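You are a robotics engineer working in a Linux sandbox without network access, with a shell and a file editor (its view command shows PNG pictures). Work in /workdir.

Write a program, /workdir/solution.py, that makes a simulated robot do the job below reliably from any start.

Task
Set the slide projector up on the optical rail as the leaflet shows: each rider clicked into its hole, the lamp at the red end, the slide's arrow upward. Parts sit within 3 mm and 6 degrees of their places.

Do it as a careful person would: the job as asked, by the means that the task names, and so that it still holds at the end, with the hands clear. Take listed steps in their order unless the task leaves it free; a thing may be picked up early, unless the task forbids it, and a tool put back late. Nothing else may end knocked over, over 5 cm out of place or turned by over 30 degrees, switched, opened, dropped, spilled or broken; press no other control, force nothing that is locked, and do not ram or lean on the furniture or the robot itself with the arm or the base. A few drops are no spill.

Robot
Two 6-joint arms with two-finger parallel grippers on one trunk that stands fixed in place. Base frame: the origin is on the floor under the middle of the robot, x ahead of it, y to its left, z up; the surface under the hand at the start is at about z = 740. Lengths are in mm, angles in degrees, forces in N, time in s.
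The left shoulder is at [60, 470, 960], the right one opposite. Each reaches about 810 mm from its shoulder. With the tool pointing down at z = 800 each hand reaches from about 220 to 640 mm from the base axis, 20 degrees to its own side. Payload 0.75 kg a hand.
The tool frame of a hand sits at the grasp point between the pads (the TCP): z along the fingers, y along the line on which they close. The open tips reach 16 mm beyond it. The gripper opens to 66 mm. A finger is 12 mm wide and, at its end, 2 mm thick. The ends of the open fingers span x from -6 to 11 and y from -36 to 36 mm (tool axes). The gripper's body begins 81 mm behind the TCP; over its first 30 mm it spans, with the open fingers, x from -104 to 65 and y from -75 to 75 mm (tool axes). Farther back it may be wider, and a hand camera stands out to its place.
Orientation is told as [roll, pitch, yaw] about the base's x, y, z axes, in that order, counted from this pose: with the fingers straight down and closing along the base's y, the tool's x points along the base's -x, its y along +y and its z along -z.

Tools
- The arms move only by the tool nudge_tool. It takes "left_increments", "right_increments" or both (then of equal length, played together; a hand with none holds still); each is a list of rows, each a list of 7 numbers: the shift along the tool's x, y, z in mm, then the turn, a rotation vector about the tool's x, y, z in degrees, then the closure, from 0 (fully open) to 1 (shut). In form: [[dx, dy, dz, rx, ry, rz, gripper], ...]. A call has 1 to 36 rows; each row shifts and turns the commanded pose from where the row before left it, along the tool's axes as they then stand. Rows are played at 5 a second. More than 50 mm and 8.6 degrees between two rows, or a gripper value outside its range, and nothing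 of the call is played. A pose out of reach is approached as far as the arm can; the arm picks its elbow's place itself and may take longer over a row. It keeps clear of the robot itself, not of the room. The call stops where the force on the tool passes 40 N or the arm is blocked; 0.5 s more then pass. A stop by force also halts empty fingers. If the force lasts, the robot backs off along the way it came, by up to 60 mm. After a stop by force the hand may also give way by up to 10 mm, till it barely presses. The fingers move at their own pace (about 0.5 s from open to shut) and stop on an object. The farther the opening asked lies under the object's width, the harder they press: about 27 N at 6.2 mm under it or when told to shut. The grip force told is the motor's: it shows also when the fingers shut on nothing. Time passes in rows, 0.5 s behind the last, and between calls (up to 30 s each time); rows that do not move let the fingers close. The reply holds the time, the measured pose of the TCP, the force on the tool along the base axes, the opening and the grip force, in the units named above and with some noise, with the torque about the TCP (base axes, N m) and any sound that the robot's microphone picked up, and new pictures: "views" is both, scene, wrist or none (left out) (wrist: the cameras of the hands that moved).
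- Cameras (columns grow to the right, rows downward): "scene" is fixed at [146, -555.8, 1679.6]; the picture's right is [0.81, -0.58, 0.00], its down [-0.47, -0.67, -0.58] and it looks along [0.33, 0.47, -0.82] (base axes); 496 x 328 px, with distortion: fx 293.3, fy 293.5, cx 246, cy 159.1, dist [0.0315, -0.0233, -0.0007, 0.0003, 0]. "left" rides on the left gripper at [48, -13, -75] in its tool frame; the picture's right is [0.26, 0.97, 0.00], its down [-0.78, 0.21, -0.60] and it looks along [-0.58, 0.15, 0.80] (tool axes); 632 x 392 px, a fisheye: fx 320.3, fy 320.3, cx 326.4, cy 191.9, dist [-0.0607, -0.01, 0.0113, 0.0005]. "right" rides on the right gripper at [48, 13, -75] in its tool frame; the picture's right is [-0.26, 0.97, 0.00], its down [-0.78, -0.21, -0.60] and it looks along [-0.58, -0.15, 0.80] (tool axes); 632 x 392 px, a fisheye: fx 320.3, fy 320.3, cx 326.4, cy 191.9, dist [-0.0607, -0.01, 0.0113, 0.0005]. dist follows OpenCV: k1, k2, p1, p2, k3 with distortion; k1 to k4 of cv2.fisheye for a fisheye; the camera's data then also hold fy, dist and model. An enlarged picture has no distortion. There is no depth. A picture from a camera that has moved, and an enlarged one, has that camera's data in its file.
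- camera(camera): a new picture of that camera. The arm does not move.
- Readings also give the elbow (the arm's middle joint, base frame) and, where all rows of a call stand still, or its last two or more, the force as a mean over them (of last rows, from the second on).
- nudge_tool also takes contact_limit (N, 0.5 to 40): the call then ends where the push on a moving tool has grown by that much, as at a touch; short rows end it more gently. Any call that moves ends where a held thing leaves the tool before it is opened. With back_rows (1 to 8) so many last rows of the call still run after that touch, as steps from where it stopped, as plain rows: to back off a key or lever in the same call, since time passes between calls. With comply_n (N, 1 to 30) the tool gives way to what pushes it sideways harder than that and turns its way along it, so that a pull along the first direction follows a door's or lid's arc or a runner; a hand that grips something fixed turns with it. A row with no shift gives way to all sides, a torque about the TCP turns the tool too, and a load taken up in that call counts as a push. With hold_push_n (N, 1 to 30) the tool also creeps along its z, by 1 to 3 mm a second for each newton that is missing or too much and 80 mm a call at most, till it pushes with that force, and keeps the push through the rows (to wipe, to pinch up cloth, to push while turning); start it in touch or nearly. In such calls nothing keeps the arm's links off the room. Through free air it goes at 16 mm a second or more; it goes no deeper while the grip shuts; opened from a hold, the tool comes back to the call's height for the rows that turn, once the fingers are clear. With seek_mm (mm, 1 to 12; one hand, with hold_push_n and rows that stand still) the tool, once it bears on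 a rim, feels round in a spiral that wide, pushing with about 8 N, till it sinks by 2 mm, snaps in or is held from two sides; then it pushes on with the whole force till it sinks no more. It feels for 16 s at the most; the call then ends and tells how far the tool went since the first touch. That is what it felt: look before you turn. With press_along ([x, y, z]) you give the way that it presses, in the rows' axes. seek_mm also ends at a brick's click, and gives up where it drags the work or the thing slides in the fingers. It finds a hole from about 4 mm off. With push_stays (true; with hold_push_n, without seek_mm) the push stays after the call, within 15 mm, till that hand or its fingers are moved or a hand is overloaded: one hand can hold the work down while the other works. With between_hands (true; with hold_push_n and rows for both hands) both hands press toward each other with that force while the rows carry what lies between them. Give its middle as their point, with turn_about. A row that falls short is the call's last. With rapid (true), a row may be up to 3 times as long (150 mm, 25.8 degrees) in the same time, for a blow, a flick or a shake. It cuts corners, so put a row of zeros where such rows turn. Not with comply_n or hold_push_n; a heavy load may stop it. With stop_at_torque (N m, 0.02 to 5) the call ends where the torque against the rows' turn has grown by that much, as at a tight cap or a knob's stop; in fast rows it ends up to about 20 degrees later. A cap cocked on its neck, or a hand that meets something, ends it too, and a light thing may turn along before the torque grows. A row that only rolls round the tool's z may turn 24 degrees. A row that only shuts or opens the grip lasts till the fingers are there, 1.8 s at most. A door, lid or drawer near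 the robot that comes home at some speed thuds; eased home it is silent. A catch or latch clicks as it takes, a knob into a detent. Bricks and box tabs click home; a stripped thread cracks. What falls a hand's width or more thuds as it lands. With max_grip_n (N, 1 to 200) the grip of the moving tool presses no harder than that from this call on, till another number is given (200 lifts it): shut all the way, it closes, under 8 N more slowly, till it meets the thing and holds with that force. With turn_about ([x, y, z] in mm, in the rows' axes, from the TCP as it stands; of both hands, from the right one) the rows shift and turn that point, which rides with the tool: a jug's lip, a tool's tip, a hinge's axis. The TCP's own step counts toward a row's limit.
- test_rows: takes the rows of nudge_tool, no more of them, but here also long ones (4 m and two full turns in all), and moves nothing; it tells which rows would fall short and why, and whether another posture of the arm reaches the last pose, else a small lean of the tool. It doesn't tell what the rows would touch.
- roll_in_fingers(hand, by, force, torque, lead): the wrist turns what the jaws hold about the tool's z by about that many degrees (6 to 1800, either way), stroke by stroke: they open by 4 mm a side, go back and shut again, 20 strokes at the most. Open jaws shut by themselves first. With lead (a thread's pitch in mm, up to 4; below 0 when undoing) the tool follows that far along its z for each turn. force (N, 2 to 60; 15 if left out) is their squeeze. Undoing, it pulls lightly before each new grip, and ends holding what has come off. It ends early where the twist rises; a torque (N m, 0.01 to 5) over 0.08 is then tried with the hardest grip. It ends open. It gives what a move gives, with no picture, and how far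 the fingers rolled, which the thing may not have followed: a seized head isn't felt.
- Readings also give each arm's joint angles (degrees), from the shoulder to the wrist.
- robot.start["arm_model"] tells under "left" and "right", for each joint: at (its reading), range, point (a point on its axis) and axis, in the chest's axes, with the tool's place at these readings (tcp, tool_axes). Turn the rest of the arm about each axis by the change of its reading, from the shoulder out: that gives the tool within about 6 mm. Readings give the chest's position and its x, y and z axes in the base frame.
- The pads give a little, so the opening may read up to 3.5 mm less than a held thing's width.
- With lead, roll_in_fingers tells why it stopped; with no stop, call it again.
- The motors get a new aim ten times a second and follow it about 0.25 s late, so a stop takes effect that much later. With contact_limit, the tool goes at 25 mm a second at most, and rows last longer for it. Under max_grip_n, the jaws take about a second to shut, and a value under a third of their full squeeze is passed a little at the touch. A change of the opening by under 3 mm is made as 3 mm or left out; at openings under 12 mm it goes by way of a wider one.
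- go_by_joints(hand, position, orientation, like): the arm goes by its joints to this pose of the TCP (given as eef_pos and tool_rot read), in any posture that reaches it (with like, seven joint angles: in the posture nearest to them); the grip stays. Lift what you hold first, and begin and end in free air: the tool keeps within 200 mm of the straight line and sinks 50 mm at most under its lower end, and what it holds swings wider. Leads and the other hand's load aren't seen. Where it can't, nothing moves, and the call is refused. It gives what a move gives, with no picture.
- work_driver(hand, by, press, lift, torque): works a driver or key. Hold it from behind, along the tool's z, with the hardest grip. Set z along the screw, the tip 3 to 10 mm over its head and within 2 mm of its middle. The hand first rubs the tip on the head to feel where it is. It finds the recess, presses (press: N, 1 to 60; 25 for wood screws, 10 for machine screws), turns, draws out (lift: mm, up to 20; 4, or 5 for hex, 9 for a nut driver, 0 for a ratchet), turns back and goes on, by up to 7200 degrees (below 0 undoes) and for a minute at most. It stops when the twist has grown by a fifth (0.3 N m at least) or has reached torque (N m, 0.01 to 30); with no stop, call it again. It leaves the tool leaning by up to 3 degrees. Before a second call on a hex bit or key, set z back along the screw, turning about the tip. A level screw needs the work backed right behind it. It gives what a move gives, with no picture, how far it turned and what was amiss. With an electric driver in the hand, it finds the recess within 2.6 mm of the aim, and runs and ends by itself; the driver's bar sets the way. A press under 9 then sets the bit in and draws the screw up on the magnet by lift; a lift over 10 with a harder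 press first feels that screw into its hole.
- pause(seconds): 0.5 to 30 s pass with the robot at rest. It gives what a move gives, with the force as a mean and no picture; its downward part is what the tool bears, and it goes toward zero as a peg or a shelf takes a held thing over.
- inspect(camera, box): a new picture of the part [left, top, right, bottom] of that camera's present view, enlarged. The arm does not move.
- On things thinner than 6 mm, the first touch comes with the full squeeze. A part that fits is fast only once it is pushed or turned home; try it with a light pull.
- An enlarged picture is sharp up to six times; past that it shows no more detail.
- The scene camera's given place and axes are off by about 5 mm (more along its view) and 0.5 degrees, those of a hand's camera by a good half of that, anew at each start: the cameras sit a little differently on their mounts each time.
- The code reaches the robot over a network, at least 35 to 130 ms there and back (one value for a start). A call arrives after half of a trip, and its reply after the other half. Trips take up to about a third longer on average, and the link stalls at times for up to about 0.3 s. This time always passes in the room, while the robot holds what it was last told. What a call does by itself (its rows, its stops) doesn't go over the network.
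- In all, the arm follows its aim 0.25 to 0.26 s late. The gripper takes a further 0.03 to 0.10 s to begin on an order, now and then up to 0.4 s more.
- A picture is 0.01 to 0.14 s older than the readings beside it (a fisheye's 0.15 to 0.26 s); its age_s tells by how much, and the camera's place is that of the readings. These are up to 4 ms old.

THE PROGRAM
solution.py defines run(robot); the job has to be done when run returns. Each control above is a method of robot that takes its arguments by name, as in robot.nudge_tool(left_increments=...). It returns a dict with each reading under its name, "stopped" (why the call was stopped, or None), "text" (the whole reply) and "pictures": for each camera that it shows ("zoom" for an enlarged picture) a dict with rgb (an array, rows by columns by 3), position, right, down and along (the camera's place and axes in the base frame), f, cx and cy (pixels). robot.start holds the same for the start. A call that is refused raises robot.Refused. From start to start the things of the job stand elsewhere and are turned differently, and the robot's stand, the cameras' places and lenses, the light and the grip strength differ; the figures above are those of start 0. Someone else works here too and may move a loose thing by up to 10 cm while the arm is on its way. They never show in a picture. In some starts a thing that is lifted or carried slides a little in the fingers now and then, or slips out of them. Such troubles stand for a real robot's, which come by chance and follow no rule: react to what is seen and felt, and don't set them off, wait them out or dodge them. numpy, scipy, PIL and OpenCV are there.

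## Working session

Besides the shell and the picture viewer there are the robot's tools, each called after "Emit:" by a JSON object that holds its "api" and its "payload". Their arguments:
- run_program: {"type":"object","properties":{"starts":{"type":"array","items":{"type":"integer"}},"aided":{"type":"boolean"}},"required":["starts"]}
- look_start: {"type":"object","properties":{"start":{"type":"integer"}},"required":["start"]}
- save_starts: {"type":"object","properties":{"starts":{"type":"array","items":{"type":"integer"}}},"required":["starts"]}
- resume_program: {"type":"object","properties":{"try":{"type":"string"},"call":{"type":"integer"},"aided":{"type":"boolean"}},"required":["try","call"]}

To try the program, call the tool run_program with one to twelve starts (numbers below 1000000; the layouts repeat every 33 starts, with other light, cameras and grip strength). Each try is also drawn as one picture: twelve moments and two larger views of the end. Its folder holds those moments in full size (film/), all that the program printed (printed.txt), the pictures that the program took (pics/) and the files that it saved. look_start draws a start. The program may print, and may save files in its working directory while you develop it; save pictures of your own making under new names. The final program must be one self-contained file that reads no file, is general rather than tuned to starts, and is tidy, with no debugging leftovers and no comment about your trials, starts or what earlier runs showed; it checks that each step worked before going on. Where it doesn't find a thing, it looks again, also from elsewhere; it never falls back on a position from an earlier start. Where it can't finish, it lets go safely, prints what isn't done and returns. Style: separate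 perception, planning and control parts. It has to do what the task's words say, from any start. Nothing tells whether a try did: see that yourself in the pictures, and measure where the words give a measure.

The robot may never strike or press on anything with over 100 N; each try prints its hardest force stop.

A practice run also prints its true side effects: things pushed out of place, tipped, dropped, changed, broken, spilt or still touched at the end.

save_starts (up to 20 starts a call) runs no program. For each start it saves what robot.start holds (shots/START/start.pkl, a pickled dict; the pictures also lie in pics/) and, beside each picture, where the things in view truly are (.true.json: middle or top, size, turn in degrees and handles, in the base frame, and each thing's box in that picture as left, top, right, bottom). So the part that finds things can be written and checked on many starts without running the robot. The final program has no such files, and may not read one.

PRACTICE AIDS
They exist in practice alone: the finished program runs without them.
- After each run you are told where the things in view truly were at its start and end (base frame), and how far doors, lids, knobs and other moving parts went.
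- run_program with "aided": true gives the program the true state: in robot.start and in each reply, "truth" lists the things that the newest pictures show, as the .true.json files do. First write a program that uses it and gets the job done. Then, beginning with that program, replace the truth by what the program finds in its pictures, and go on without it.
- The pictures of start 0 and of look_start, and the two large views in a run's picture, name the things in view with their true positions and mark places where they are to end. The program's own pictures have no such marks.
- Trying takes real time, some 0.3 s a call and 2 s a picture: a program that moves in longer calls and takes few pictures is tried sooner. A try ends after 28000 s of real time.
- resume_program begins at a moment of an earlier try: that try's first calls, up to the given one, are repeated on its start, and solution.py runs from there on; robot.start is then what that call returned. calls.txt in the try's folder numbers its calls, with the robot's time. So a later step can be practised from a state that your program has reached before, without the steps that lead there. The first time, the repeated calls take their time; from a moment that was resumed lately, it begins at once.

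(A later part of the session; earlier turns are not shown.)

View /workdir/tmp/b.png

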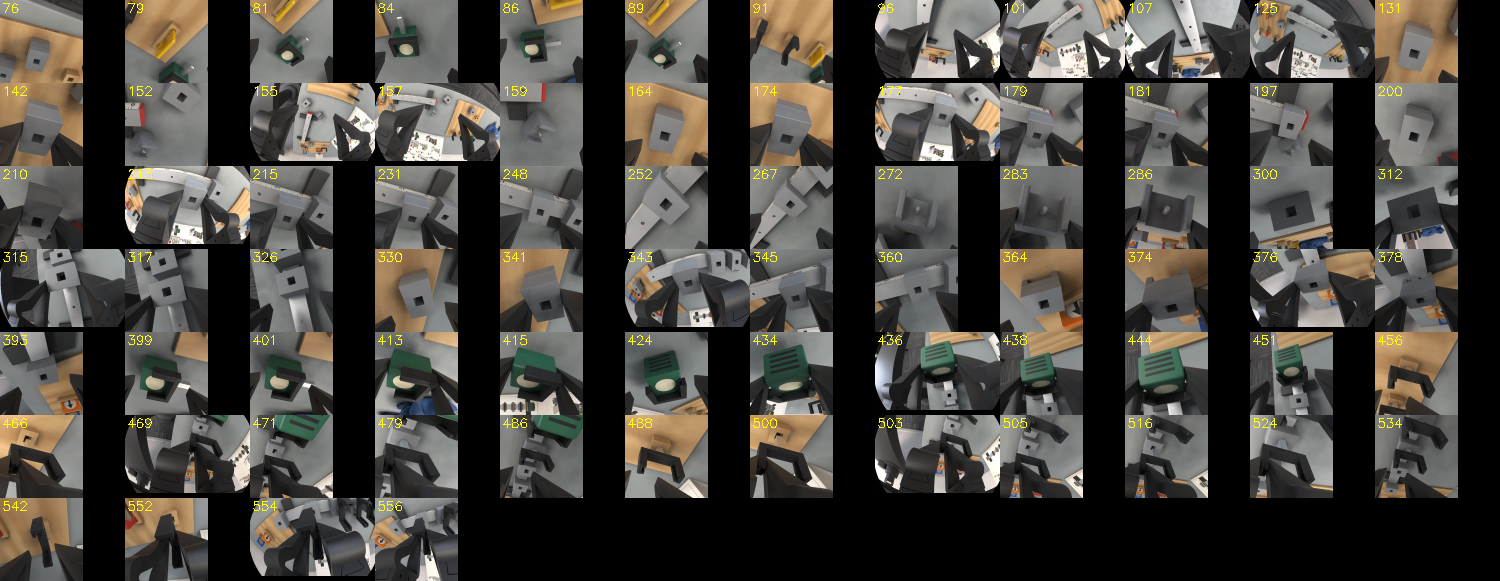

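View /workdir/tmp/a.png

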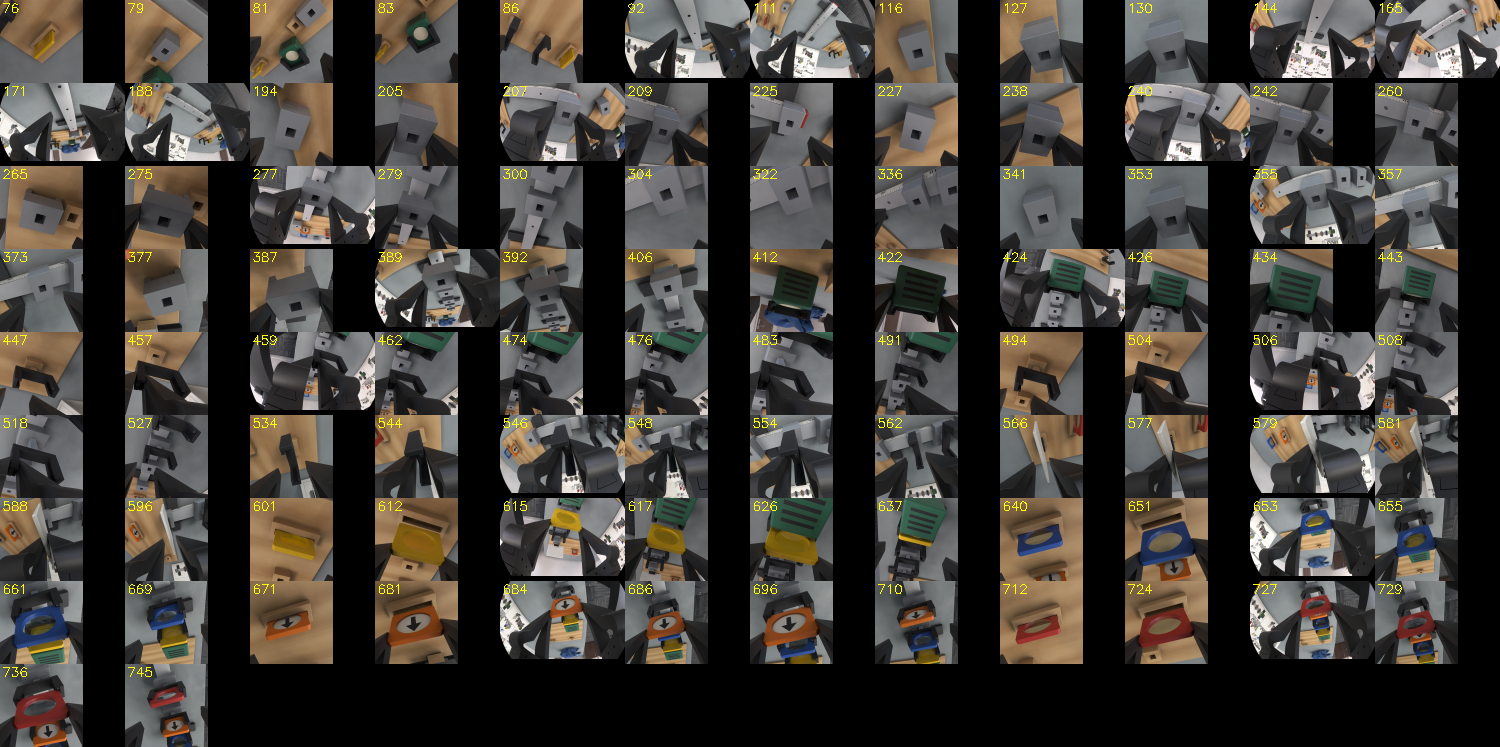

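```bash
cd /workdir; grep -n "clicked\|heard_click" solution.py | head -30; grep -n "def is_done" -A16 solution.py; grep -n "def leans" -A8 solution.py
```

```text
1131:        self.clicked, self.up, self.presses = False, EZ, 0
1141:            return (self.clicked and not self.leans) or (self.gap < 2 and self.presses > 2)
1293:        part.lost, part.seat, part.sought, part.clicked = True, None, False, False
1693:        self.heard_click = False
1761:            self.heard_click |= "snap" in reply["text"] or "click" in reply["text"]
2007:        doubted = [part for part in parts if not part.clicked]
2259:            if arm.heard_click:
2261:            if arm.heard_click or (len(heights) > 2 and missing < 3 and heights[-2] - heights[-1] < 0.3):
2272:            give = 0 if arm.heard_click else self.bear_down(arm, self.tip, 29)
2273:            return arm.heard_click or give > 1 or self.height_over(goal) < 6
2303:            place, arm.heard_click = self.hover(stop, place), False
2313:        if self.height_over(goal) < -5 and not arm.heard_click:
2334:        arm.heard_click = False
2347:        if part.kind is RIDER and arm.heard_click:
2348:            part.clicked, part.gap = True, 0
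2354:        if not part.clicked and belief(view, part.kind, fit, others) > PLAUSIBLE:
2356:        elif not part.clicked:
1205:    def is_done(self, seat):
1206-        return self.is_filled(seat) and self.occupant(seat).is_home
1207-
1208-    def is_ready(self, seat):
1209-        return seat.base is None or self.is_done(seat.base)
1210-
1211-    def loose(self):
1212-        return [part for part in self.parts if not part.lost and part.seat is None]
1213-
1214-    def mounted(self, without=None):
1215-        return [self.rail, *(part for part in self.parts if part.seat and part is not without)]
1216-
1217-    def column(self, station):
1218-        """The parts that stand on each other at a station, from the rider up."""
1219-        return [self.occupant(seat) for seat in self.seats if seat.station == station and self.occupant(seat)]
1220-
1221-    def place_rail(self, frame):
1135:    def leans(self):
1136-        return angle_between(self.up, EZ) > (1.3 if self.kind is RIDER else 1.8)
1137-
1138-    @property
1139-    def is_home(self):
1140-        if self.kind is RIDER:
1141-            return (self.clicked and not self.leans) or (self.gap < 2 and self.presses > 2)
1142-        return self.gap < max(2, self.kind.entry / 11) and not self.leans
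1143-
```

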